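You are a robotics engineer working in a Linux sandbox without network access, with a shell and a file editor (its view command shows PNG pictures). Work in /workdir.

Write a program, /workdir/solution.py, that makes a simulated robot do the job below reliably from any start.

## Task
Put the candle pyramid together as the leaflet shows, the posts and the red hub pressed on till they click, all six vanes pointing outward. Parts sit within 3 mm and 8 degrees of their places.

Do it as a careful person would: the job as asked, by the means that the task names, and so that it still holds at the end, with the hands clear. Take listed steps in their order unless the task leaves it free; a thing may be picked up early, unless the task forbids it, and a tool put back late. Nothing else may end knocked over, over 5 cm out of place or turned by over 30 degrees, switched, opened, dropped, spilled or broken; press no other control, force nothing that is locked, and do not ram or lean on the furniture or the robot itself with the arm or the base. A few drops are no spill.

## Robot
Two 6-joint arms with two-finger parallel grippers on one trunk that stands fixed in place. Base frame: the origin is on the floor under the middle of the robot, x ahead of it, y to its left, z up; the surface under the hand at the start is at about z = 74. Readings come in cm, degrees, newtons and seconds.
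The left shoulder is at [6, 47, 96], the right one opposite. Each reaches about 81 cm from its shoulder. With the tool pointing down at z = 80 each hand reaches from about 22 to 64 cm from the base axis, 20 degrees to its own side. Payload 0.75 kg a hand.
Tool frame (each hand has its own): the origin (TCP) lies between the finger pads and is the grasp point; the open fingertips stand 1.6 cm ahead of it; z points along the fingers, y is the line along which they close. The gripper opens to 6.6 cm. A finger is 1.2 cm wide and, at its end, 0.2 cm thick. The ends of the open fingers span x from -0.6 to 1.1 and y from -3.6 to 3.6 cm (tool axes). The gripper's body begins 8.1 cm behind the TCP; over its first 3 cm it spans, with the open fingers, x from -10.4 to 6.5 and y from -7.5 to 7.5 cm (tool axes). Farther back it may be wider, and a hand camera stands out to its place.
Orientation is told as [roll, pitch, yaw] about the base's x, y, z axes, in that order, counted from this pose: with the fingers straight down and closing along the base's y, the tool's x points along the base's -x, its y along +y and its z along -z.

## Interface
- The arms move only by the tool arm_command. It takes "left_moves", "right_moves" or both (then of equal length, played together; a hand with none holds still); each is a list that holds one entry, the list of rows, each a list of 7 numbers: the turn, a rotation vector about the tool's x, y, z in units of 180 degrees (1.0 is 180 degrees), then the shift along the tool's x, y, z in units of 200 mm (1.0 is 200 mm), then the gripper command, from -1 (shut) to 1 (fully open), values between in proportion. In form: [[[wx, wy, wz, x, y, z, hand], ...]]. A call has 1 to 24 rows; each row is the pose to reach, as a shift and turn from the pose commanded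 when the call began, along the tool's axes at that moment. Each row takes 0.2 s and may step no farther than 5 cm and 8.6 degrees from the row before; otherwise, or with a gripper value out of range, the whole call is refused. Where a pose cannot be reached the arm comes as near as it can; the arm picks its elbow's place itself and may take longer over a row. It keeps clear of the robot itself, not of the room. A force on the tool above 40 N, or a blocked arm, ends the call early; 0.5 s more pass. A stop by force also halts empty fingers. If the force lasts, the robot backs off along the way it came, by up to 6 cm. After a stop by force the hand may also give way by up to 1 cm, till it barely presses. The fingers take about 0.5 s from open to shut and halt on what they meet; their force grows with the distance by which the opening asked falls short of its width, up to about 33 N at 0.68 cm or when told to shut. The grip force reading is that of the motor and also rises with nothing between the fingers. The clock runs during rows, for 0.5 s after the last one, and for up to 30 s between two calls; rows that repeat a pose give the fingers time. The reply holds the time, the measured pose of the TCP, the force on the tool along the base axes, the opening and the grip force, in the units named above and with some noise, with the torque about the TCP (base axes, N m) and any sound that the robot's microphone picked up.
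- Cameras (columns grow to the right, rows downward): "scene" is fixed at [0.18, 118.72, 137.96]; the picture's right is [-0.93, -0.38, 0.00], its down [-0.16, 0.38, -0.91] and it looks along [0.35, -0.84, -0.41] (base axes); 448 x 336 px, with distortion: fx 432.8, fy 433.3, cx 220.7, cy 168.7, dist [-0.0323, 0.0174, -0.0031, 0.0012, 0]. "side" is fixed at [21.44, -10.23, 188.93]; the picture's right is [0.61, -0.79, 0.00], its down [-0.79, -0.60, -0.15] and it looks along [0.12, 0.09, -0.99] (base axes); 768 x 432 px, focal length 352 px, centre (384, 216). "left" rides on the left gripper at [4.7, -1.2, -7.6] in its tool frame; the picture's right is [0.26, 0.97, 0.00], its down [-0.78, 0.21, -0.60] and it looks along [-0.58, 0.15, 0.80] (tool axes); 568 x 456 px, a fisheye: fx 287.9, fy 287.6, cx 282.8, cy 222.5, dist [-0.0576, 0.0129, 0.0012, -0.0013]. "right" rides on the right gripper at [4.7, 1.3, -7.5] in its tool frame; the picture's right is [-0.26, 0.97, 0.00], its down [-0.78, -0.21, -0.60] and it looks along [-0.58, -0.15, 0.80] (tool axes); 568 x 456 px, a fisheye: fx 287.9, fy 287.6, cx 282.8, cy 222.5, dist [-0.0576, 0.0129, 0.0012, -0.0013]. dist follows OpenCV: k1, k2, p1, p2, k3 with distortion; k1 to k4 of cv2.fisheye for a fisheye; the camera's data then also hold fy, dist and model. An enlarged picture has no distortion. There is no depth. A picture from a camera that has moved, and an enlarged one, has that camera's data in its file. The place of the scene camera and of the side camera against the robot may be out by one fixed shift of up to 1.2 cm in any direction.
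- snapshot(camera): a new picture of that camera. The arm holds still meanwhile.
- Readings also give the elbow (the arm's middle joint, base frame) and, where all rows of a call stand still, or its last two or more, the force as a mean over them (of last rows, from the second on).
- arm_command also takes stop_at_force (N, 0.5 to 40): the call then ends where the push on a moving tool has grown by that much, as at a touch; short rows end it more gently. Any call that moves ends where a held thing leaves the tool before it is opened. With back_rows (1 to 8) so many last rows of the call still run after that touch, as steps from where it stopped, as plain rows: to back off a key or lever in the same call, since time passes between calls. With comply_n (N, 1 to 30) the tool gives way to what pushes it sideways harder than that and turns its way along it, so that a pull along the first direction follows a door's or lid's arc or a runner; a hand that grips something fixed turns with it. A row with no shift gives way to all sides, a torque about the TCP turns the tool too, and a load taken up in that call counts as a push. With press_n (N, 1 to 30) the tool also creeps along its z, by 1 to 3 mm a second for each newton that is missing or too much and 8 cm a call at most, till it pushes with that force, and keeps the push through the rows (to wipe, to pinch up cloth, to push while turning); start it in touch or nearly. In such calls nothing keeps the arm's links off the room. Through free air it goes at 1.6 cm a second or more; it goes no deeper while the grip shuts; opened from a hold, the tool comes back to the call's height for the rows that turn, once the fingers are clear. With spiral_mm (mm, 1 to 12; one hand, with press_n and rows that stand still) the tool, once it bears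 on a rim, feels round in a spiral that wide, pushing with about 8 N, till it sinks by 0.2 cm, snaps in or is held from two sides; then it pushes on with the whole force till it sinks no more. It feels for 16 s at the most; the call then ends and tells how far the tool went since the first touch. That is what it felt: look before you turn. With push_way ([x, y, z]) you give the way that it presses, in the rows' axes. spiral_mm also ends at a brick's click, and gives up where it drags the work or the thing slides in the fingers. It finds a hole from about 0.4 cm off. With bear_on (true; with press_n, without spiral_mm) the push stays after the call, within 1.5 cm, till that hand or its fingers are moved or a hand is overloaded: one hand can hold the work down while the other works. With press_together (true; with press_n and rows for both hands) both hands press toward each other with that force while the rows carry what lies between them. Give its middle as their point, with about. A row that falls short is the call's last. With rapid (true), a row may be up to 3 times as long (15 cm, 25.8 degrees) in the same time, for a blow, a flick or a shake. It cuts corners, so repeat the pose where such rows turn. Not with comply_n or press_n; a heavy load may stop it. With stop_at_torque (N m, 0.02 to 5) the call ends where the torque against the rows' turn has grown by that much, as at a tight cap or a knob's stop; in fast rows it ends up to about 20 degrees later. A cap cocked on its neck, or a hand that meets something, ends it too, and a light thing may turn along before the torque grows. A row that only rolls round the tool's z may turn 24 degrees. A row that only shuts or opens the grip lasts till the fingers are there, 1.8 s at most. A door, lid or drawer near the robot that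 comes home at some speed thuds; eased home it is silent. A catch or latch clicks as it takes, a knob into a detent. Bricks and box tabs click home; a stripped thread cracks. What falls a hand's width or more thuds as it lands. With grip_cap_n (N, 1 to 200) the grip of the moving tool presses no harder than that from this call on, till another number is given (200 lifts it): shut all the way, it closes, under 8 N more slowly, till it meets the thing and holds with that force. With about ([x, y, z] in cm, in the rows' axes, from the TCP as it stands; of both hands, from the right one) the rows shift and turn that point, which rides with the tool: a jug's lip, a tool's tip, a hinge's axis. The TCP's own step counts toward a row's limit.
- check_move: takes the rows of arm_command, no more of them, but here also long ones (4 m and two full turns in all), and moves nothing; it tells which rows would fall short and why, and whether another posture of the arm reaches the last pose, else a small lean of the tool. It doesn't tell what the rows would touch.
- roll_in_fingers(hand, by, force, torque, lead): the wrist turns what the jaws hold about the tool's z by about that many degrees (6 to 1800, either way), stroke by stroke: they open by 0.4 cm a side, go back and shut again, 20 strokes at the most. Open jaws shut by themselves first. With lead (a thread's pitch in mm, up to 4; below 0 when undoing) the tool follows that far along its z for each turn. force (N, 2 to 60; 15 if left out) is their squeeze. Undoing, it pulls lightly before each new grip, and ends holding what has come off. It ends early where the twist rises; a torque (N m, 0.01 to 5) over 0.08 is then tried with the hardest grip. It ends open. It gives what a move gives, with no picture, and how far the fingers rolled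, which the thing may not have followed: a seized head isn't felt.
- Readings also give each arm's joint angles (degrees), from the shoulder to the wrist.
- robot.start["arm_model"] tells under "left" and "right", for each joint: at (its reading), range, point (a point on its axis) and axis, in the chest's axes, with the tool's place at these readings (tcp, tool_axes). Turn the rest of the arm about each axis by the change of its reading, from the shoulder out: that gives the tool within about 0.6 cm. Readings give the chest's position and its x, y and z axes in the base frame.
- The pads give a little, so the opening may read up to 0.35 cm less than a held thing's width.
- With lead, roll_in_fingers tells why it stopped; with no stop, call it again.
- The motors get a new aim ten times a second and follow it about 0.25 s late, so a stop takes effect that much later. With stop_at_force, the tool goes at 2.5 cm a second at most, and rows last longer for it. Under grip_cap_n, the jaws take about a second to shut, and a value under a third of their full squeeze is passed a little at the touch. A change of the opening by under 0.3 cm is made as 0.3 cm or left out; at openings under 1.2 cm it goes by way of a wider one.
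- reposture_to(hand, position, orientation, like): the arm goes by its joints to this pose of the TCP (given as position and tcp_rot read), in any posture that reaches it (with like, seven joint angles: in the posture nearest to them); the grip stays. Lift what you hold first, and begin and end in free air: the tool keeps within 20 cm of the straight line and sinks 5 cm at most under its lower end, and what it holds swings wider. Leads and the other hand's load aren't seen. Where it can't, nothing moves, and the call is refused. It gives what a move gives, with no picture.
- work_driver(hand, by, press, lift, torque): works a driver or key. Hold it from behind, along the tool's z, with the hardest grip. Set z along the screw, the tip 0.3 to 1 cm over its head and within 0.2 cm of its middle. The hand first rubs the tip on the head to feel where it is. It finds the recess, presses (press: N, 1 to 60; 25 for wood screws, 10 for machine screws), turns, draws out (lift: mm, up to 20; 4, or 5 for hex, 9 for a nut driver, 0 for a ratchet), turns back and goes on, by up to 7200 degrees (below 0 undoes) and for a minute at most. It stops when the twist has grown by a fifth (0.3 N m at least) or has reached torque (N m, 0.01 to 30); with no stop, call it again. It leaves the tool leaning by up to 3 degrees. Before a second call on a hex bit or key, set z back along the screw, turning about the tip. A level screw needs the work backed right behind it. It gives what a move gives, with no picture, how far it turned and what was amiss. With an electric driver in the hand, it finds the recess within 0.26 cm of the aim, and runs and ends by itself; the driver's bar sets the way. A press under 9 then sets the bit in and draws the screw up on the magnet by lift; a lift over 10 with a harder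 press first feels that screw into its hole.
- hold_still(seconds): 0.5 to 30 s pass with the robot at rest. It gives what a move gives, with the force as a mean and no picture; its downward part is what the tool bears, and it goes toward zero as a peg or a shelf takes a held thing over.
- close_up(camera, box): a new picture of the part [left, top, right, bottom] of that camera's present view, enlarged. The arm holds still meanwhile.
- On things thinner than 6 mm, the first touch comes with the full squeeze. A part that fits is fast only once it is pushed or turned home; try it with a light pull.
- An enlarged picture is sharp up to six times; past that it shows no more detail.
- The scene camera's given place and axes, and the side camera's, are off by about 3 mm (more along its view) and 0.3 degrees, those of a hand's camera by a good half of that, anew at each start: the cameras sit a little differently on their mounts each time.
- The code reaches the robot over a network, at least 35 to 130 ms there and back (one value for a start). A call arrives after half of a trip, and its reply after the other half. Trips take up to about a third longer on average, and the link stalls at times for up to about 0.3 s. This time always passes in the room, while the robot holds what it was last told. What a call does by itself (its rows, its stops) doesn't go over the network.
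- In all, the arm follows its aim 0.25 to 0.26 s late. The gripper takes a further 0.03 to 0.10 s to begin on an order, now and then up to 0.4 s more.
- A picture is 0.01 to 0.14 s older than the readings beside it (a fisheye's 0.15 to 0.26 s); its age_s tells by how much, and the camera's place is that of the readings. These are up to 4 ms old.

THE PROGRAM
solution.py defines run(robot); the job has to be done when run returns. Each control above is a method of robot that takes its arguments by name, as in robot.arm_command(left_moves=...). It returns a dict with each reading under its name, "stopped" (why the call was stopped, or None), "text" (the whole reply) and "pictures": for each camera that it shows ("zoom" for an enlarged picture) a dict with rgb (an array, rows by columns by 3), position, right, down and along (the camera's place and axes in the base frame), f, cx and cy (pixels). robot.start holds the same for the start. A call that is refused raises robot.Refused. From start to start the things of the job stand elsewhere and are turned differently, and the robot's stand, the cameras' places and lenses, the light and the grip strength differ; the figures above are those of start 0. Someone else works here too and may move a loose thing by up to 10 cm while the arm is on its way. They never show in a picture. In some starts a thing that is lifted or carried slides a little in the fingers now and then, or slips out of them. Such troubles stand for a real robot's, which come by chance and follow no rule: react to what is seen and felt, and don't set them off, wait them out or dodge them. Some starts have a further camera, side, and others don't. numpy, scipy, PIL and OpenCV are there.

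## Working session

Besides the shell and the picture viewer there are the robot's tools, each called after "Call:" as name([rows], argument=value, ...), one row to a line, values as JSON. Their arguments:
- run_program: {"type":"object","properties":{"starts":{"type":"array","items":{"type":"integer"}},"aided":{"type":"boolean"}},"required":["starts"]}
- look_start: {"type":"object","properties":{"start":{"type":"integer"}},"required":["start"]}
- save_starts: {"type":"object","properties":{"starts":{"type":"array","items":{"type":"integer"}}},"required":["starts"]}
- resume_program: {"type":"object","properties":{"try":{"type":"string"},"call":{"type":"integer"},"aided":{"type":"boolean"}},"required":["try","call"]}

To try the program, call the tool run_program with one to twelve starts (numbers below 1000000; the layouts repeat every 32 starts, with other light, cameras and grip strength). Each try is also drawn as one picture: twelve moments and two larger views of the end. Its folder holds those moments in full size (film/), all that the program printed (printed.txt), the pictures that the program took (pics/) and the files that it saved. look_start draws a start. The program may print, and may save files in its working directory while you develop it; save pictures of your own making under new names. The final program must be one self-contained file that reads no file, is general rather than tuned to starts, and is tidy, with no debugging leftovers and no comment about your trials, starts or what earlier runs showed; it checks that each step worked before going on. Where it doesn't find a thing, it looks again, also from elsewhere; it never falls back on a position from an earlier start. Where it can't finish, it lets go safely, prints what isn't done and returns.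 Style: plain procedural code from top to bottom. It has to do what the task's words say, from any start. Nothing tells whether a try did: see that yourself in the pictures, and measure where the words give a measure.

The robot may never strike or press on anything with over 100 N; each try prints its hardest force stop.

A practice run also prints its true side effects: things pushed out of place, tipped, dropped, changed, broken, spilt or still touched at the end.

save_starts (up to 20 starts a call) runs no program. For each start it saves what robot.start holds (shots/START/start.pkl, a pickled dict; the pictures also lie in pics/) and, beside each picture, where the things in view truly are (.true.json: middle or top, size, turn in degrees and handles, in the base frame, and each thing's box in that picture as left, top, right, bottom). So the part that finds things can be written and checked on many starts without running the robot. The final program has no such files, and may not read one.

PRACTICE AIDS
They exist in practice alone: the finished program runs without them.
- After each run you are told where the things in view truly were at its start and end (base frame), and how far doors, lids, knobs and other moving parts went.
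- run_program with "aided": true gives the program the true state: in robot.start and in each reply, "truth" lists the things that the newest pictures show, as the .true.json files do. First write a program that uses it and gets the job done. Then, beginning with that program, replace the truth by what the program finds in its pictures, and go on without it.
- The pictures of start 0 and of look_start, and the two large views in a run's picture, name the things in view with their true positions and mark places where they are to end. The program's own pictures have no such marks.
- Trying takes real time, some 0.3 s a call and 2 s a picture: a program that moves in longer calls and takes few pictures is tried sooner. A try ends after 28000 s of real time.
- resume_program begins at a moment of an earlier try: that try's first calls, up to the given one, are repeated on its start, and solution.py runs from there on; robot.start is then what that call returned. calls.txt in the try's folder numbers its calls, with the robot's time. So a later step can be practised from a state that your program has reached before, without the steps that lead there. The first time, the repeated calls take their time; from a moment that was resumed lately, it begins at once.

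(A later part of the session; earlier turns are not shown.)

```bash
cd /workdir && cat src/e_move.py src/j_act.py src/p_job.py
```

```text
# ------------------------------------------------------------- moving an arm

FULL_OPENING, FULL_GRIP = 6.6, 200
SAG = np.array([0.0, 0.14, 0.16, 0.3, 0.3, 0.0])
BAND = np.array([0.33, 0.7, 0.55, 0.22, 0.2, 0.33])
CREEP = np.array([0.1, 0.05, 0.18, 0.35, 0.3, 0.2])
COMPLIANCE = np.array([1.33, 0.216, 0.252, 5.5, 1.54, 5.5])
PLAY = np.array([0.0, 0.0, 0.0, 3.0, 4.0, 3.0])
SCATTER = np.array([0.06, 0.1, 0.15, 0.12, 0.14, 0.14])


def new_arm(robot, side):
    arm = Record(robot=robot, side=side, shoulder=np.array(robot.start["arm_model"][side]["point"][1])
                 + robot.start["chest position"], lens=robot.start["pictures"][side], offsets=np.zeros(6),
                 signs=np.array([-1, 1, 1, -1, 1, -1]) if side == "left" else np.ones(6),
                 habits=[], aim=None, reply=None, clicks=0, span=FULL_OPENING, load=None, gains=np.ones(3, np.float32))
    take_reading(arm, robot.start)
    arm.given_mount = inv(arm.read) @ camera_pose(arm.lens)
    arm.mount = arm.given_mount
    arm.rest = easiest_postures(arm.shoulder, frame([28, 1.05 * arm.shoulder[1], 107], DOWN))[0]
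    return arm


def camera_pose(picture):
    u, _, v = np.linalg.svd(np.stack([picture["right"], picture["down"], picture["along"]], 1))
    return frame(picture["position"], u @ v)


def corrected(arm, T, q, offsets):
    """Where the tool truly is when it reads T at the joint angles q."""
    return links(arm.shoulder, q + offsets)[2] @ inv(links(arm.shoulder, q)[2]) @ T


def take_reading(arm, reply):
    side = arm.side
    R = Rotation.from_euler("xyz", reply[side + "_tcp_rot"], degrees=True).as_matrix() @ DOWN
    arm.read = frame(reply[side + "_position"], R)
    arm.joints = np.delete(reply[side + "_joint angles"], 2) * arm.signs
    arm.pose = corrected(arm, arm.read, arm.joints, arm.offsets)
    arm.q = nearest_posture(arm, arm.pose, arm.joints + arm.offsets)
    if arm.q is None or abs(arm.q - arm.joints - arm.offsets).max() > 1:
        arm.q = arm.joints + arm.offsets
    arm.opening, arm.force = reply[side + "_opening"], np.array(reply[side + "_force"])
    if reply is not arm.reply:
        listen(arm, reply)
    arm.reply = reply


def listen(arm, reply):
    """Counts the parts that are heard to click in, less those that are heard to come out."""
    heard = " ".join(line for line in reply.get("text", "").splitlines() if line.startswith("heard"))
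    arm.clicks += heard.count("snap") - heard.count("pop")


def nearest_posture(arm, T, like):
    reaching = [q for q in postures(arm.shoulder, T) if np.isfinite(q[0])]
    return min(reaching, key=lambda q: abs(q - like).max(), default=None)


def torques(arm, q, point, force):
    """The joint torques (N m) of a force at a point of the hand."""
    return np.degrees(force @ jacobian(arm, q, point)[:3]) / 100


def sag(arm, q):
    """How far the arm's weight turns each joint past its command."""
    elbow, wrist, T, _ = links(arm.shoulder, q)
    weight = torques(arm, q, apply(T, [-1, 0, -12]), -9 * EZ)
    weight[:3] += torques(arm, q, (elbow + wrist) / 2, -7 * EZ)[:3]
    weight[:2] += torques(arm, q, (arm.shoulder + elbow) / 2, -8 * EZ)[:2]
    return SAG * weight


def settled(q, target, band):
    """Where joints with friction come to rest."""
    q = np.clip(q, target - band, target + band)
    return q + CREEP * (target - q)


def frictions(arm, q, count=30):
    """Likely values of each joint's further sag and dead band near a posture, from the latest moves."""
    draws = np.random.default_rng(0).normal(size=(2, 1500, 1))
    extra, band = 0.35 * draws[0] * np.ones(6), BAND * np.exp(0.25 * draws[1])
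    doubt = np.zeros_like(extra)
    for age, (before, target, after) in enumerate(arm.habits[:-15:-1]):
        spread_ = SCATTER ** 2 * (1 + 0.35 * age) + (0.012 * norm(after - q)) ** 2
        doubt += 2.5 * np.log1p((settled(before, target + extra, band) - after) ** 2 / spread_ / 4)
    shares = np.cumsum(np.exp(doubt.min(0) - doubt), 0)
    picks = np.stack([np.searchsorted(s, (np.arange(count) + 0.5) / count * s[-1]) for s in shares.T], 1)
    return np.take_along_axis(extra, picks, 0), np.take_along_axis(band, picks, 0)


def note_habit(arm, before):
    arm.habits.append((before, arm.aim + arm.offsets + sag(arm, arm.q), arm.q))


def grip_value(span):
    return float(np.clip(2 * span / FULL_OPENING - 1, -1, 1))


def command(arm, control, **arguments):
    """Calls a control that moves the arm, and takes its readings. Returns why it stopped or was refused, or None."""
    try:
        take_reading(arm, control(**arguments))
    except arm.robot.Refused as refusal:
        return f"refused: {refusal}"
    return arm.reply["stopped"]


def anchor(arm, q=None):
    """Gives the arm a command in absolute terms, so that the commanded pose is known. Returns why it stopped, or None."""
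    q = arm.q if q is None else q
    aim = q - arm.offsets - sag(arm, q)
    T = links(arm.shoulder, aim)[2]
    angles = Rotation.from_matrix(T[:3, :3] @ DOWN).as_euler("xyz", degrees=True)
    stop = command(arm, arm.robot.reposture_to, hand=arm.side, position=T[:3, 3].tolist(), orientation=angles.tolist(),
                   like=np.insert(aim * arm.signs, 2, 0.0).tolist())
    arm.aim = arm.q - arm.offsets - sag(arm, arm.q) if stop else aim
    return stop


def send(arm, aims, span=None, **options):
    """Plays commanded joint angles, one row each. Returns why it stopped, or None."""
    arm.span = arm.span if span is None else span
    while aims:
        back, rows = inv(links(arm.shoulder, arm.aim)[2]), []
        for aim in aims[:24]:
            step = back @ links(arm.shoulder, aim)[2]
            row = np.r_[turn_of(step) / 180, step[:3, 3] / 20]
            if rows and norm(row[:3] - rows[-1][:3]) * 180 > 8.5:
                break
            rows.append([*row.tolist(), grip_value(arm.span)])
        stop = command(arm, arm.robot.arm_command, **{arm.side + "_moves": [rows]}, **options)
        arm.aim, aims = None if stop else aims[len(rows) - 1], aims[len(rows):]
        if stop:
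            return stop
    return None


def spread(arm, aims, pace):
    """The commands with rows put in between, so that no row goes farther than the pace."""
    rows, last = [], arm.aim
    for aim in aims:
        shares = np.linspace(0, 1, int(abs(aim - last).max() / 3) + 2)
        poses = [links(arm.shoulder, last + share * (aim - last))[2] for share in shares]
        lengths = np.cumsum([0] + [max(norm(B[:3, 3] - A[:3, 3]) / pace, norm(turn_of(inv(A) @ B)) / 7.6,
                                       abs(aim - last).max() * shares[1] / 10, 1e-9)
                                   for A, B in zip(poses, poses[1:])])
        marks = np.linspace(0, lengths[-1], int(lengths[-1]) + 2)[1:]
        rows += [last + share * (aim - last) for share in np.interp(marks, lengths, shares)]
        last = aim
    return rows


def follow(arm, path, pace=3.5, rest=2, span=None, free=True):
    """Moves through true joint angles, allowing for sag and friction."""
    if arm.aim is None:
        anchor(arm)
    extra, band = (values.mean(0) for values in frictions(arm, path[-1]))
    drag, aims = band * (1 - CREEP), []
    pull = np.clip((arm.aim + arm.offsets + sag(arm, arm.q) + extra - arm.q) / drag, -1, 1)
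    before = arm.q
    for last, q in zip([arm.q, *path], path):
        before = np.where((q - last) * pull < 0, last, before)
        pull = np.where(abs(q - last) > 0.04, np.sign(q - last), pull)
        aims.append(q - arm.offsets - sag(arm, q) - extra + pull * drag)
    rows = spread(arm, aims, pace)
    stop = send(arm, rows + rows[-1:] * rest, span)
    short = inv(arm.pose) @ links(arm.shoulder, path[-1])[2]
    if stop or norm(short[:3, 3]) > 3 or norm(turn_of(short)) > 9 or abs(arm.q - path[-1]).max() > 30:
        arm.aim = None
        return stop or "fell short"
    if free and rest:
        note_habit(arm, before)
    return None


def jacobian(arm, q, point):
    """The shift of a point of the hand and the hand's turn for a degree of each joint."""
    elbow, wrist, _, axes = links(arm.shoulder, q)
    levers = point - np.array([arm.shoulder, arm.shoulder, elbow, wrist, wrist, wrist])
    return np.vstack([np.radians(np.cross(axes, levers)).T, axes.T])


def steer(arm, points, shifts, free=True, weights=(1, 1, 0.4)):
    """Shifts points of the hand by a few millimetres, with the command that friction likeliest turns into that.

    For a single point the hand is not turned."""
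    if arm.aim is None:
        anchor(arm)
    extra, band = frictions(arm, arm.q)
    commanded, before, freedom = links(arm.shoulder, arm.aim)[2], arm.q, np.repeat([1, len(points) > 1], 3)
    rates, effect = inv(jacobian(arm, arm.aim, commanded[:3, 3])), np.vstack([jacobian(arm, before, p)[:3] for p in points])
    target, wanted = arm.aim + arm.offsets + sag(arm, before) + extra, np.ravel(shifts)
    step, chance = np.linalg.lstsq(effect @ rates * freedom, wanted, rcond=1e-6)[0], np.random.default_rng(1)
    for width in (0.6, 0.35, 0.2, 0.1, 0.04):
        steps = step + np.vstack([np.zeros(6), chance.normal(0, width, (250, 6)) * freedom])
        miss = (settled(before, target + (steps @ rates.T)[:, None], band) - before) @ effect.T - wanted
        costs = ((miss * np.tile(weights, len(points))) ** 2).sum(2).mean(1) / len(points)
        step = steps[np.argmin(costs + steps ** 2 @ np.repeat([0.004, 0.0005], 3))]
    aim = nearest_posture(arm, nudged(commanded, np.roll(step, 3), commanded[:3, 3]), arm.aim)
    stop = "out of reach" if aim is None else send(arm, [aim] * 3)
    if free and not stop:
        note_habit(arm, before)
    return stop


def push_down(arm, start, point, force, play=0.0, aside=ORIGIN):
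    """Pushes down at a point of the hand that rested at the posture start.

    The command takes up so much play in the joints, and is shifted aside by the joints with the least friction."""
    if arm.aim is None:
        anchor(arm)
    extra, band = (values.mean(0) for values in frictions(arm, start))
    load = torques(arm, start, point, -force * EZ)
    given = np.clip((arm.q - start) * np.sign(load), 0, play)
    aim = start - arm.offsets - sag(arm, start) - extra + COMPLIANCE * load + (band + given) * np.tanh(load / 0.3)
    aim[[0, 3, 4]] += np.linalg.pinv(jacobian(arm, start, point)[:2, [0, 3, 4]]) @ aside[:2]
    return send(arm, spread(arm, [aim], 0.5) + [aim] * 2)


def straight_path(arm, start, T, step=1.5):
    """Joint angles along the straight way from the posture start to T, or None."""
    A = links(arm.shoulder, start)[2]
    count = int(max(norm(T[:3, 3] - A[:3, 3]) / step, norm(turn_of(inv(A) @ T)) / (3 * step))) + 1
    path = [start]
    for k in range(count):
        q = nearest_posture(arm, between(A, T, (k + 1) / count), path[-1])
        if q is None or abs(q - path[-1]).max() > 40:
            return None
        path.append(q)
    return path[1:]


def set_fingers(arm, span, rows, force=FULL_GRIP):
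    if arm.aim is None:
        anchor(arm)
    return send(arm, [arm.aim] * rows, span, grip_cap_n=force)


# --------------------------------------------------------------- taking pictures

def fisheye_pixels(lens, local):
    off = np.hypot(local[:, 0], local[:, 1])
    theta = np.arctan2(off, local[:, 2])
    bent = theta * (1 + sum(k * theta ** (2 * n + 2) for n, k in enumerate(lens["dist"])))
    return local[:, :2] * (bent / np.maximum(off, 1e-9))[:, None] * [lens["f"], lens["fy"]] + [lens["cx"], lens["cy"]]


def look(arm, points=None, margin=18):
    """An enlarged picture from the hand's camera that takes in the points."""
    size = np.array(arm.lens["rgb"].shape[1::-1])
    middle, half = np.array([size[0] / 2, 160]), 150
    if points is not None:
        pixels = fisheye_pixels(arm.lens, apply(inv(arm.pose @ arm.mount), np.atleast_2d(points)))
        low, high = (np.clip(p, [70, 0], size - [70, 60]) for p in (pixels.min(0) - margin, pixels.max(0) + margin))
        middle, half = (low + high) / 2, np.clip((high - low).max() / 2, 40, 165)
    middle = np.clip(middle, half, size - half)
    box = np.r_[middle - half, middle + half].round().astype(int)
    reply = arm.robot.close_up(camera=arm.side, box=box.tolist())
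    listen(arm, reply)
    picture = reply["pictures"]["zoom"]
    view = view_of(picture, arm.gains)
    view.arm, view.joints, view.opening = arm, arm.joints, arm.opening
    view.read = camera_pose(picture) @ inv(arm.given_mount)
    locate(view)
    return view


def locate(view):
    view.tool = corrected(view.arm, view.read, view.joints, view.arm.offsets)
    view.pose = view.tool @ view.arm.mount


# ------------------------------------------------------------- getting around

SIGHT = unit([-0.26, 0, 0.96])
VIEW_TURNS = np.array([tool_turn(tilt, heading, roll) for heading in range(-180, 180, 12)
                       for roll, tilts in ((0, (-10, 5, 20, 35, 50, 62)), (180, (20, 35, 50, 65, 80))) for tilt in tilts])


def go(world, arm, goal, span=None):
    """Takes the arm round everything to a posture. Where the wrist is straight, it goes by its joints."""
    span = arm.span if span is None else span
    width = arm.opening if arm.load else max(span, arm.opening)
    path = next(filter(None, (route(world, arm, goal, width, margin) for margin in (2.0, 1.3, 0.7))), None)
    if path is None:
        other = other_arm(world, arm)
        return not other.load and not is_parked(other) and goal is not arm.rest and park(world, other) and go(world, arm, goal, span)
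    pending = []
    for a, b in zip([arm.q, *path], path):
        steps = np.linspace(a, b, 60)
        straight = np.flatnonzero(abs(steps[:, 4]) < 8)
        if len(straight):
            entry, way_out = steps[max(straight[0] - 1, 0)], steps[min(straight[-1] + 1, 59)]
            if straight[0] and follow(arm, pending + [entry], rest=0, span=span):
                return False
            if any(anchor(arm, q) for q in np.linspace(entry, way_out, int(travel(arm, entry, way_out) / 15) + 2)[1:]):
                return False
            pending = []
        pending.append(b)
    return not follow(arm, pending, span=span)


def glide(arm, T, pace, free=True):
    """Moves the tool straight to T."""
    path = straight_path(arm, arm.q, T)
    return "out of reach" if path is None else follow(arm, path, pace, free=free)


def is_parked(arm):
    return travel(arm, arm.q, arm.rest) < 3


def park(world, arm):
    return is_parked(arm) or go(world, arm, arm.rest)


def make_way(world, arm, q):
    """Parks the other arm if it is idle and near to the posture q of this one."""
    other = other_arm(world, arm)
    apart = cKDTree(arm_cloud(other, other.q, 0)[::8]).query(arm_cloud(arm, q, 0)[::8])[0].min()
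    if apart < 10 and not other.load:
        park(world, other)


def viewpoint(world, arm, points, dip, distances=(17, 21, 27), shown=()):
    """A posture from which the arm's camera sees the points, looking down by about dip."""
    focus, room = points.mean(0), room_for(world, arm)
    sights = np.tile(VIEW_TURNS @ SIGHT, (len(distances), 1))
    eyes = focus - sights * np.repeat(distances, len(VIEW_TURNS))[:, None]
    poses = np.tile(np.eye(4), (len(eyes), 1, 1))
    poses[:, :3, :3] = np.tile(VIEW_TURNS, (len(distances), 1, 1))
    poses[:, :3, 3] = eyes - poses[:, :3, :3] @ arm.mount[:3, 3]
    q, costs = easiest_postures(arm.shoulder, poses)
    costs = 0.5 * costs + norm(eyes - focus, axis=1) / 8 + ((np.degrees(np.arcsin(-sights[:, 2])) - dip) / 14) ** 2
    costs += np.nan_to_num(norm(q - arm.q, axis=1)) / 200
    other = other_arm(world, arm)
    pieces = np.concatenate([hand_solid(round(other.opening, 1)).planes @ inv(other.pose)]
                            + [SOLIDS[p.kind].planes @ inv(pose_of(p)) for p in world.parts if p not in shown])
    ahead = Record(table=room.table, cloud=apply(shifted(other.pose, -4 * EZ), hand_solid(3).cloud).astype(np.float32))
    best, goal, rooms = np.inf, None, [room, ahead, *sweep_of_vanes(world)]
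    for k in np.argsort(costs):
        if costs[k] >= best:
            break
        cost = costs[k] + 6 * hidden(points, eyes[k], pieces).mean()
        if cost < best and all(arm_gap(r, arm, q[k], FULL_OPENING, arm.load) > 2.4 for r in rooms):
            best, goal = cost, q[k]
    return goal


def watch(world, arm, points, dip, distances=(17, 21, 27), shown=()):
    """Takes an arm to where its camera sees the points."""
    goal = viewpoint(world, arm, points, dip, distances, shown)
    return goal is not None and go(world, arm, goal, None if arm.load else FULL_OPENING)


# ------------------------------------------------------------------ the job

PATIENCE = 32


def seats_to_fill(world, kind):
    """The free seats; of the posts' seats the farthest, since a post is in the way of those behind it."""
    seats, base = free_seats(world, kind), first_of(world, "base")
    return [max(seats, key=lambda seat: (base.pose @ seat)[0, 3])] if kind == "post" else seats


def next_way(world, kind):
    """The part to go on with, and what to do with it."""
    search, held = new_search(world, kind, seats_to_fill(world, kind)), [part for part in world.parts if part.holder]
    if held:
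        return Record(**vars(way_on(search, held[0].holder, hold_of(held[0]), 2)), part=held[0])
    loose = [part for part in world.parts if part.kind == kind and is_loose(part)]
    ways = [way_up(search, loose)]
    ways += [way_nearer(world, part) for part in loose if ways[0].cost > DRAG_COST and not stands(part.pose)]
    return min(ways, key=lambda way: way.cost)


def work_on(world, kind):
    """Takes the next step toward one more part of the kind in its place. A step that fails counts as dearer from then on."""
    way = next_way(world, kind)
    if np.isinf(way.cost):
        if not any(arm.load and set_down(world, arm) for arm in world.arms.values()):
            for part in world.parts:
                part.lost |= part.kind == kind and is_loose(part)
    elif way.by:
        swung = swing(world, carrier_of(world, kind), way.by)
        world.spoiled["swing"] = world.spoiled.get("swing", 0) + (0.3 if swung else 2)
    elif not {"drag": drag, "pick": pick, "pass": hand_over, "place": place}[way.act](world, way.part, way):
        world.spoiled[way.key] = world.spoiled.get(way.key, 0) + 1
        way.part.failures += 1


def cup_strain(world, base_pose):
    """How hard it is for the hands to get at the three cups from the side."""
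    tools = np.array([frame(polar(8.8, 0, 5.5), tool_turn(tilt, heading))
                      for tilt in (65, 75, 85) for heading in range(120, 241, 15)])
    return sum(min(easiest_postures(arm.shoulder, base_pose @ spin(a * EZ) @ tools)[1].min(initial=10)
                   for arm in world.arms.values()) for a in (60, 180, 300))


def turn_base(world):
    """Turns the bare base so that no cup lies behind the pyramid, where no hand would get at it."""
    base = first_of(world, "base")
    for _ in range(4):
        costs = {by: cup_strain(world, base.pose @ spin(by * EZ)) + abs(by) / 40 for by in range(-60, 61, 5)}
        by = min(costs, key=costs.get)
        if costs[by] < costs[0] - 1.5:
            swing(world, base, by)
        if base.lost:
            look_for_lost(world)


def next_step(world):
    """Does what is next. Returns how much of the patience that takes if it leads nowhere, or 0 if all is done."""
    holding = [arm for arm in world.arms.values() if arm.load and still_held(world, arm)]
    due = [kind for kind in STEPS if free_seats(world, kind)]
    if any(part.lost and not (holding and is_loose(part)) for part in world.parts):
        look_for_lost(world)
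    elif holding and holding[0].load.failures < 5 and is_seated(carrier_of(world, holding[0].load.kind)):
        work_on(world, holding[0].load.kind)
    elif holding:
        holding[0].load.failures = 0
        set_down(world, holding[0])
    elif missing_clicks(world) > 0 and any(p.kind in CLICKING and p.parent and p.pressed < 2 for p in world.parts):
        press_again(world)
    elif not due:
        return 0 if inspect(world) else 1
    elif any(part.kind == due[0] and not part.parent for part in world.parts):
        work_on(world, due[0])
    else:
        look_for_lost(world)
        return 8
    return 1


def assemble(world):
    """Works through the leaflet till all is in place, or till many steps in a row have led nowhere."""
    most, patience, effort = 0, PATIENCE, 1
    while patience > 0 and effort:
        effort = next_step(world)
        seated = len(riders(world, first_of(world, "base")))
        patience -= effort
        if seated > most:
            most, patience, world.spoiled = seated, PATIENCE, {}


def finish(world):
    """Lays down what is still held, takes the hands away and tells what is not done."""
    for arm in world.arms.values():
        if arm.load and not any(set_down(world, arm) for _ in range(3)):
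            print("The", arm.side, "hand found no room to lay down the", arm.load.kind)
    for arm in 2 * list(world.arms.values()):
        park(world, arm)
    undone = [f"{len(free_seats(world, kind))} x {kind}" for kind in STEPS if free_seats(world, kind)]
    undone += [f"{missing_clicks(world)} x click"] * (missing_clicks(world) > 0)
    print("Not done: " + ", ".join(undone) if undone else "The pyramid is put together.")


def run(robot):
    world = new_world(robot)
    if survey(world):
        turn_base(world)
        assemble(world)
    else:
        print("The base was not found.")
    finish(world)
```

```bash
cd /workdir && cat src/l_place.py src/o_mend.py
```

```text
# ---------------------------------------------------------- putting a part in

GONE = Record(aside=ORIGIN, height=np.inf, lean=np.inf)


def look_at_seat(world, arm, part):
    return look(arm, np.vstack([corners_of(carrier_of(world, part.kind)),
                                apply(pose_of(part), [ORIGIN, 1.5 * MIDDLES[part.kind]])]), 20)


def see_seat(world, part, seat, arms, widest):
    """Sees a held part and its seat together. Returns the pose that it is to take as its hand reckons, or None."""
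    mark, slack = carrier_of(world, part.kind), (0.8, 0.8, 6, 0.5, 0.5, 0.4)
    views = [look_at_seat(world, arm, part) for arm in arms]
    fits = (refit(world, [view], mark, slack, 2.0, widest * (mark.kind != "base")) for view in views[::-1])
    found = next((found for found in fits if found.sure), None)
    if not found:
        mark.lost = True
        return None
    believe(world, mark, found.pose)
    below, above = guess_for(world, views, mark, slack), guess_for(world, views, part, HOLD_SLACK)
    fit(views, [below, above], view_slack=(1, 1, 1, 0.3, 0.3, 0.3))
    if above.score < 0.2:
        return None
    part.grip = inv(part.holder.pose) @ above.pose
    return motion_of(part.kind, above.pose, below.pose @ seat) @ above.pose


def see_amiss(world, part, seat, arms):
    """Sees how a part lies in its seat, since under load the hand is not where it reads.

    Returns its pose, how far its tip is off, less what a wrong depth in the picture explains, and its lean;
    or GONE if the seat is plain to see and the part is not; or None if the pictures tell nothing."""
    mark, tip, verdict = carrier_of(world, part.kind), tip_of(part.kind), None
    for arm in arms[::-1]:
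        views = [look_at_seat(world, arm, part)]
        below = refit(world, views, mark, (3, 3, 6, 1, 1, 1), 2.0, 30 * (mark.kind != "base" and not part.holder))
        if below.score > 0.45 and not part.holder:
            believe(world, mark, below.pose)
        above = refit(world, views, part, HOLD_SLACK if part.holder is arm else (5, 5, 5, 0.6, 0.6, 0.6), 1.2)
        if below.sure and above.sure:
            goal = motion_of(part.kind, above.pose, below.pose @ seat) @ above.pose
            off, sight = apply(above.pose, tip) - apply(goal, tip), unit(goal[:3, 3] - views[0].pose[:3, 3])
            height = off[2] - sight[2] * (off[:2] @ sight[:2]) / (sight[:2] @ sight[:2] + 0.3)
            return Record(pose=above.pose, aside=off * [1, 1, 0], height=height, lean=norm(turn_of(inv(goal) @ above.pose)))
        if below.score > 0.45 and above.count > 40:
            verdict = GONE
    return verdict


def tip_of(kind):
    """The point of a part that enters first."""
    return -STEPS[kind].depth * EZ * (kind not in ("crown", "hub", "candle"))


def step_to(part, goal, height, free=True):
    """Steers the part's tip, or the crown's three holes, to a height over its place. Returns the most that is then amiss."""
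    tips = np.array([seat[:3, 3] for seat in STEPS["post"].seats] if part.kind == "crown" else [tip_of(part.kind)])
    aims = apply(goal, tips + height * EZ)
    steer(part.holder, apply(pose_of(part), tips), aims - apply(pose_of(part), tips), free)
    miss = apply(pose_of(part), tips) - aims
    return Record(aside=norm(miss[:, :2], axis=1).max(), height=miss[:, 2].max())


def lower_in(part, goal):
    """Brings the tip close over its hole, and then half a centimetre into it.

    The crown only goes onto the points of its pins and slides down by itself: in the hand it would lever the posts out."""
    depth = STEPS[part.kind].depth
    for height in (depth + 0.5, depth + 0.25):
        miss = step_to(part, goal, height)
    for _ in range(4):
        if miss.aside > (0.05 if part.kind in ("vane", "hub") else 0.08) or miss.height > 0.2:
            miss = step_to(part, goal, depth + 0.15)
    step_to(part, goal, depth - 0.15, False)
    if part.kind != "crown" and 0.05 < step_to(part, goal, depth - 0.55, False).height < 0.45:
        step_to(part, goal, depth - 0.8, False)


def has_entered(kind, seen):
    if kind == "crown":
        return norm(seen.aside) < 0.16 and seen.lean < 1.6
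    return norm(seen.aside) < 0.8 and seen.height < STEPS[kind].depth - 0.35


def hover(part, goal, height, free=True):
    return glide(part.holder, goal @ frame(height * EZ) @ inv(part.grip), 0.7, free=free)


def watch_seat(world, arm, part, seat):
    """Takes a hand's camera to where it sees the part go in."""
    depth = STEPS[part.kind].depth
    around_tip = [polar(0.9, a, z) for a in (0, 120, 240) for z in (depth + 0.1, depth + 0.8)] + tip_of(part.kind)
    points = apply(pose_of(carrier_of(world, part.kind)) @ seat, around_tip)
    return watch(world, arm, points, 15 if part.kind == "hub" else 28, shown=[part])


def sink(world, part, seat, goal, arms):
    """Takes a part that has entered down to its seat. Returns False if it is seen to be stuck on the way."""
    for height in (0.25, 0.05) if part.kind in CLICKING else (0.2, -0.05, -0.25):
        step_to(part, goal, height, False)
    seen = part.kind not in CLICKING and see_amiss(world, part, seat, arms)
    return not seen or seen.height < 0.33


def enter(world, part, seat, arms):
    """Tries till the part is seen to be in its hole. Returns the pose that it is to take, or None."""
    kind, depth = part.kind, STEPS[part.kind].depth
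    for attempt in range(5):
        goal = see_seat(world, part, seat, arms, 180 if attempt == 0 else 10)
        if goal is not None and attempt == 0:
            goal = None if hover(part, goal, HOVER[kind]) else see_seat(world, part, seat, arms, 0)
        if goal is not None and kind == "crown":
            for height in np.arange(pose_of(part)[2, 3] - goal[2, 3] - 0.5, 2.3, -0.5):
                step_to(part, goal, height)
            goal = see_seat(world, part, seat, arms, 0)
        if goal is None:
            return None
        lower_in(part, goal)
        seen = see_amiss(world, part, seat, arms)
        if seen and has_entered(kind, seen) and (kind == "crown" or sink(world, part, seat, goal, arms)):
            return goal
        if part.holder.opening < EMPTY or hover(part, goal, depth + 1.1, False):
            return None
    return None


def press_home(world, part, arm, arms):
    """Pushes harder and harder till something is heard.

    The hub is kept in the middle by sight: a shaft that leans on the crown would lever the posts out."""
    start, clicks, aside, point = arm.q, arm.clicks, np.zeros(3), arm.pose[:3, 3]
    foot, play = np.r_[pose_of(part)[:2, 3], point[2]] if part.kind in CLICKING else point, PLAY * (part.kind == "post")
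    for force in range(5, 30, 3):
        if push_down(arm, start, foot, force, play, aside) or arm.clicks != clicks or norm(arm.pose[:3, 3] - point) > 2.5:
            break
        seen = part.kind == "hub" and see_amiss(world, part, STEPS["hub"].seats[0], arms)
        if seen:
            aside = np.clip(aside - seen.aside, -1.0, 1.0)
    push_down(arm, np.where(play, start, arm.q), foot, 0)


def place(world, part, way):
    """Puts the held part in, presses it home, lets go and checks how it sits."""
    arm, kind = part.holder, part.kind
    make_way(world, arm, way.stance.q)
    above = (nearest_posture(arm, shifted(way.stance.pose, (HOVER[kind] + more) * EZ), way.stance.q) for more in (1.3, 0))
    if not go(world, arm, next(q for q in above if q is not None)):
        return False
    if kind == "post":
        set_fingers(arm, 0, 2)
    helper, clicks = other_arm(world, arm), arm.clicks
    arms = [arm, helper] if watch_seat(world, helper, part, way.seat) else [arm]
    goal = enter(world, part, way.seat, arms)
    if goal is None:
        if arm.pose[2, 3] < way.stance.pose[2, 3] + HOVER[kind]:
            glide(arm, shifted(arm.pose, HOVER[kind] * EZ), 0.7, free=False)
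        return False
    for _ in range(2):
        if kind in CLICKING and arm.clicks <= clicks:
            press_home(world, part, arm, arms)
    part.pressed = int(arm.clicks > clicks)
    part.parent, part.holder, arm.load = carrier_of(world, kind), None, None
    part.seat = way.seat @ spin(turn_of(inv(pose_of(part.parent) @ way.seat) @ goal)[2] * (kind in ROUND) * EZ)
    let_go(arm)
    return part.pressed or sits_well(world, part, arms)


def is_home(kind, aside, height, lean):
    """Whether a part sits in its seat; one that has to click may still lack its last push."""
    return aside < 0.9 and height < (0.5 if kind in CLICKING else 0.27) and lean < 12


def sits_well(world, part, arms):
    """Looks at a part that was put in, if need be from elsewhere. One that is seen not to be home counts as loose again."""
    sights = []
    for arm in [None] + free_arms(world, pose_of(part)[:3, 3]):
        if arm is None or watch_seat(world, arm, part, part.seat):
            sights += filter(None, [see_amiss(world, part, part.seat, [arm] if arm else arms)])
            if any(is_home(part.kind, norm(seen.aside), seen.height, seen.lean) for seen in sights):
                return True
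    if sights:
        poses = [seen.pose for seen in sights if seen is not GONE]
        for rider in riders(world, part)[::-1]:
            rider.pose, rider.parent, rider.lost = pose_of(rider), None, True
        part.pose, part.parent, part.lost = poses[-1] if poses else pose_of(part), None, not poses
    return not sights


# ------------------------------------------------- turning the rotor or the base

def arc(part, T, by):
    """The tool's poses as it turns a part about its upright axis."""
    return [nudged(T, np.r_[a * EZ, ORIGIN], pose_of(part)[:3, 3]) for a in np.linspace(0, by, int(abs(by) / 4) + 2)[1:]]


def arc_path(arm, part, q, by):
    path = [q]
    for T in arc(part, links(arm.shoulder, q)[2], by):
        path.append(nearest_posture(arm, T, path[-1]))
        if path[-1] is None or abs(path[-1] - path[-2]).max() > 20 or abs(path[-1][4]) < 10:
            return None
    return path[1:]


def way_round(world, part, by):
    """The hand and the grasp with which to turn a part."""
    room, still = room_of(world), room_of(world, [part] + riders(world, part))
    spots = {"base": [cup @ T for cup in ring(8.8, 0, 3, 60) for T in spins("base")], "turntable": spins("turntable"),
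             "hub": [vane.seat for vane in riders(world, part)]}[part.kind]
    grasps = [turned_grasp(g, spot) for g in HANDLES[part.kind] for spot in spots]
    starts = pose_of(part) @ np.array([g.pose for g in grasps])
    ends = nudged(np.eye(4), np.r_[by * EZ, ORIGIN], pose_of(part)[:3, 3]) @ starts
    best = Record(cost=np.inf)
    for arm in [arm for arm in world.arms.values() if not arm.load]:
        q, costs = easiest_postures(arm.shoulder, starts)
        costs = costs + easiest_postures(arm.shoulder, ends)[1] + [g.cost for g in grasps]
        for k in np.argsort(costs):
            if costs[k] >= best.cost:
                break
            span, path = open_span(grasps[k].width), arc_path(arm, part, q[k], by)
            if path and all(arm_gap(still, arm, step, span) > 0.8 for step in path[::2]):
                cost = costs[k] + stance_cost(room, arm, q[k], span, 0) + stance_cost(still, arm, path[-1], span, 0)
                if cost < best.cost:
                    best = Record(cost=cost, arm=arm, grasp=grasps[k], q=q[k], by=by)
    return best


def swing(world, part, by):
    """Turns the base, the turntable or the hub by that much, or by as much of it as one stroke allows.

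    The hub is driven by a blade between the open fingers: a grip would press the shaft against the crown."""
    slack = 9 * np.sign(by) * (part.kind == "hub")
    ways = [way_round(world, part, stroke + slack) for stroke in {by, *np.clip(by, [-70, -45, -25], [70, 45, 25])}]
    way = min(ways, key=lambda w: w.cost - abs(getattr(w, "by", 0)) / 12)
    if np.isinf(way.cost):
        return False
    arm = way.arm
    if reach_for(world, arm, part, way.grasp, way.q) is None:
        return False
    if not slack:
        set_fingers(arm, 0, 5)
    path = arc_path(arm, part, arm.q, way.by)
    turned_round = arm.opening > EMPTY and path is not None and not follow(arm, path, 1.2, free=False)
    if turned_round:
        turn_in_mind(part, way.by - slack)
    let_go(arm, 0 if slack else 1.4)
    if part.kind == "base":
        watch(world, arm, apply(part.pose, BASE_RIM), 60, (32, 38), [part])
    found = refit(world, [look_at(arm, part)], part, (1, 1, 8, 0.6, 0.6, 0.4), 4.0 if part.kind == "base" else 2.0, 60)
    part.lost = found.score < 0.4
    if not part.lost:
        believe(world, part, found.pose)
    return turned_round


# ------------------------------------------------------------ when things go wrong

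# The seated parts that a passing hand could knock out.
EXPOSED = ("vane", "candle")


def views_of(views, part):
    """The nearest views that have the part in them."""
    spot = apply(pose_of(part), MIDDLES[part.kind])
    showing = [view for view in views if in_sight(view, project(view, spot), 25)]
    return sorted(showing, key=lambda view: norm(view.pose[:3, 3] - spot))[:6]


def find_base_again(world, views):
    base, spot = first_of(world, "base"), spot_base(views)
    if spot is not None:
        base.pose = shifted(base.pose, (spot - base.pose)[:3, 3] * [1, 1, 0])
        found = refit(world, views_of(views, base), base, (1, 1, 8, 1, 1, 0.2), 0, 60)
        if found.sure:
            base.pose, base.lost = found.pose, False


def seat_if_home(world, part):
    """A part that counts as loose but is seen in a free seat counts as seated."""
    carrier = carrier_of(world, part.kind)
    for seat in free_seats(world, part.kind) if is_seated(carrier) else []:
        off = inv(pose_of(carrier) @ seat) @ part.pose
        lean = angle(off[:3, 2], EZ) if part.kind in ROUND else min(norm(turn_of(off @ T)) for T in spins(part.kind))
        if is_home(part.kind, norm(off[:2, 3]), abs(off[2, 3]), lean):
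            part.parent, part.seat = carrier, seat @ spin(turn_of(off)[2] * (part.kind in ROUND) * EZ)


def check_known(world, views):
    """Fits the known parts in the views. Loose ones that are gone count as lost; returns the doubtful seated ones."""
    base, doubtful = first_of(world, "base"), []
    if base.lost:
        find_base_again(world, views)
    for part in [base] + [p for kind in STEPS for p in world.parts if p.kind == kind and not p.holder]:
        seeing = views_of(views, part)
        if len(seeing) < 2:
            continue
        carries = part.kind in ("base", "turntable", "hub") and not is_loose(part)
        found = refit(world, seeing, part, (4, 4, 6, 0.5, 0.5, 0.4), 0, 180 * carries * (part is not base), SHAPES)
        if found.count < 60:
            continue
        off = norm(apply(found.pose, found.pivot) - apply(pose_of(part), found.pivot))
        there = found.score > (LEAST_SCORE[part.kind] if part.lost and is_loose(part) else 0.33) and off < (0.6 if part.parent else 2)
        if there and (carries or is_loose(part)):
            believe(world, part, found.pose)
        part.lost = not there and not part.parent
        if there and is_loose(part):
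            seat_if_home(world, part)
        if part.parent and not there and part.kind in EXPOSED:
            doubtful.append(part)
    return doubtful


def look_closer(world, parts):
    """Looks at seated parts from near by; those that are not home count as loose again."""
    for part in parts:
        if part.parent:
            sits_well(world, part, [])


def look_for_lost(world):
    """Looks for what is lost: near where it was, then farther round. What stays lost is forgotten."""
    spots = np.array([pose_of(part)[:3, 3] for part in world.parts if part.lost] or [TABLE_SPOTS.mean(0)])
    apart = norm((TABLE_SPOTS[:, None] - spots)[..., :2], axis=2).min(1)
    views = []
    for radius, count in ((14, 4), (28, 6), (200, 10)):
        if any(part.lost for part in world.parts) or radius > 100:
            for arm in free_arms(world, spots[0])[:1 if radius < 20 else 2]:
                views += tour(world, arm, TABLE_SPOTS[apart < radius], count, (26, 42), [])
            look_closer(world, check_known(world, views))
            if take_stock(world, views) and not any(part.lost for part in world.parts):
                break
    world.parts = [part for part in world.parts if not (part.lost and is_loose(part))]
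    for part in world.parts:
        part.lost = False


def set_down(world, arm):
    """Lays the held part on a free spot of the mat. Returns whether it did."""
    part, room, count = arm.load, room_for(world, arm), 3000
    turns = np.array([tool_turn(*a) for a in world.chance.uniform((-10, -180, -180), (70, 180, 180), (count, 3))])
    poses = np.array([frame(ORIGIN, R @ part.grip[:3, :3]) for R in turns])
    poses[:, :2, 3] = world.chance.uniform(world.mat[0] + 8, np.minimum(world.mat[1] - 8, 62), (count, 2))
    poses[:, 2, 3] = world.table + 0.25 - (poses[:, 2, :3] @ SOLIDS[part.kind].corners.T).min(1)
    tools = poses @ inv(part.grip)
    q, strain = easiest_postures(arm.shoulder, tools)
    costs = strain + poses[:, 2, :3] @ MIDDLES[part.kind] + poses[:, 2, 3] + norm(tools[:, :3, 3] - arm.pose[:3, 3], axis=1) / 40
    costs -= np.minimum(cKDTree(room.cloud).query(poses[:, :3, 3])[0], 14) / 5
    for k in np.argsort(costs)[:np.isfinite(costs).sum()]:
        if gap(SOLIDS[part.kind], poses[k], room.cloud) >= FAR and stance_cost(room, arm, q[k], open_span(arm.opening), 4) < 1.5:
            if not go(world, arm, nearest_posture(arm, shifted(tools[k], 4 * EZ), q[k])) or glide(arm, tools[k], 1.0, free=False):
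                return False
            part.pose, part.holder, part.lost, arm.load = pose_of(part), None, True, None
            let_go(arm)
            return True
    return False


def missing_clicks(world):
    seated = sum(part.kind in CLICKING and part.parent is not None for part in world.parts)
    return seated - sum(arm.clicks for arm in world.arms.values())


def press_again(world):
    """Presses once more on what is likeliest to lack its click; on a post by way of the crown, once that is on."""
    part = min((p for p in world.parts if p.kind in CLICKING and p.parent), key=lambda p: p.pressed)
    part.pressed += 1
    top, turns = part, spins(part.kind)
    if part.kind == "post" and not free_seats(world, "crown"):
        top = first_of(world, "crown")
        turns = [spin((bearing_of(part.seat[:3, 3]) - bearing_of(top.seat[:3, 0])) * EZ)]
    grasps = [turned_grasp(grasp, T) for grasp in GRASPS[top.kind] if grasp.final for T in turns]
    poses, span = pose_of(top) @ np.array([grasp.pose for grasp in grasps]), open_span(max(grasp.width for grasp in grasps))
    stance, arm = min(((best_stance(room_of(world), arm, poses, span, 0, pushing=True), arm) for arm in world.arms.values()),
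                      key=lambda pair: pair[0].cost)
    if stance.cost < np.inf and reach_for(world, arm, top, grasps[stance.index], stance.q):
        set_fingers(arm, 0, 5)
        press_home(world, top, arm, [arm])
        let_go(arm)


def inspect(world):
    """Looks at the finished pyramid from all round. Returns whether every part is still in its place."""
    base = first_of(world, "base")
    points = apply(base.pose, [polar(8, bearing, z) for bearing in range(0, 360, 60) for z in (3, 19)])
    views = [view for arm in world.arms.values() for view in tour(world, arm, points, 4, (27, 40), [])]
    look_closer(world, check_known(world, views))
    return not any(free_seats(world, kind) for kind in STEPS)
```

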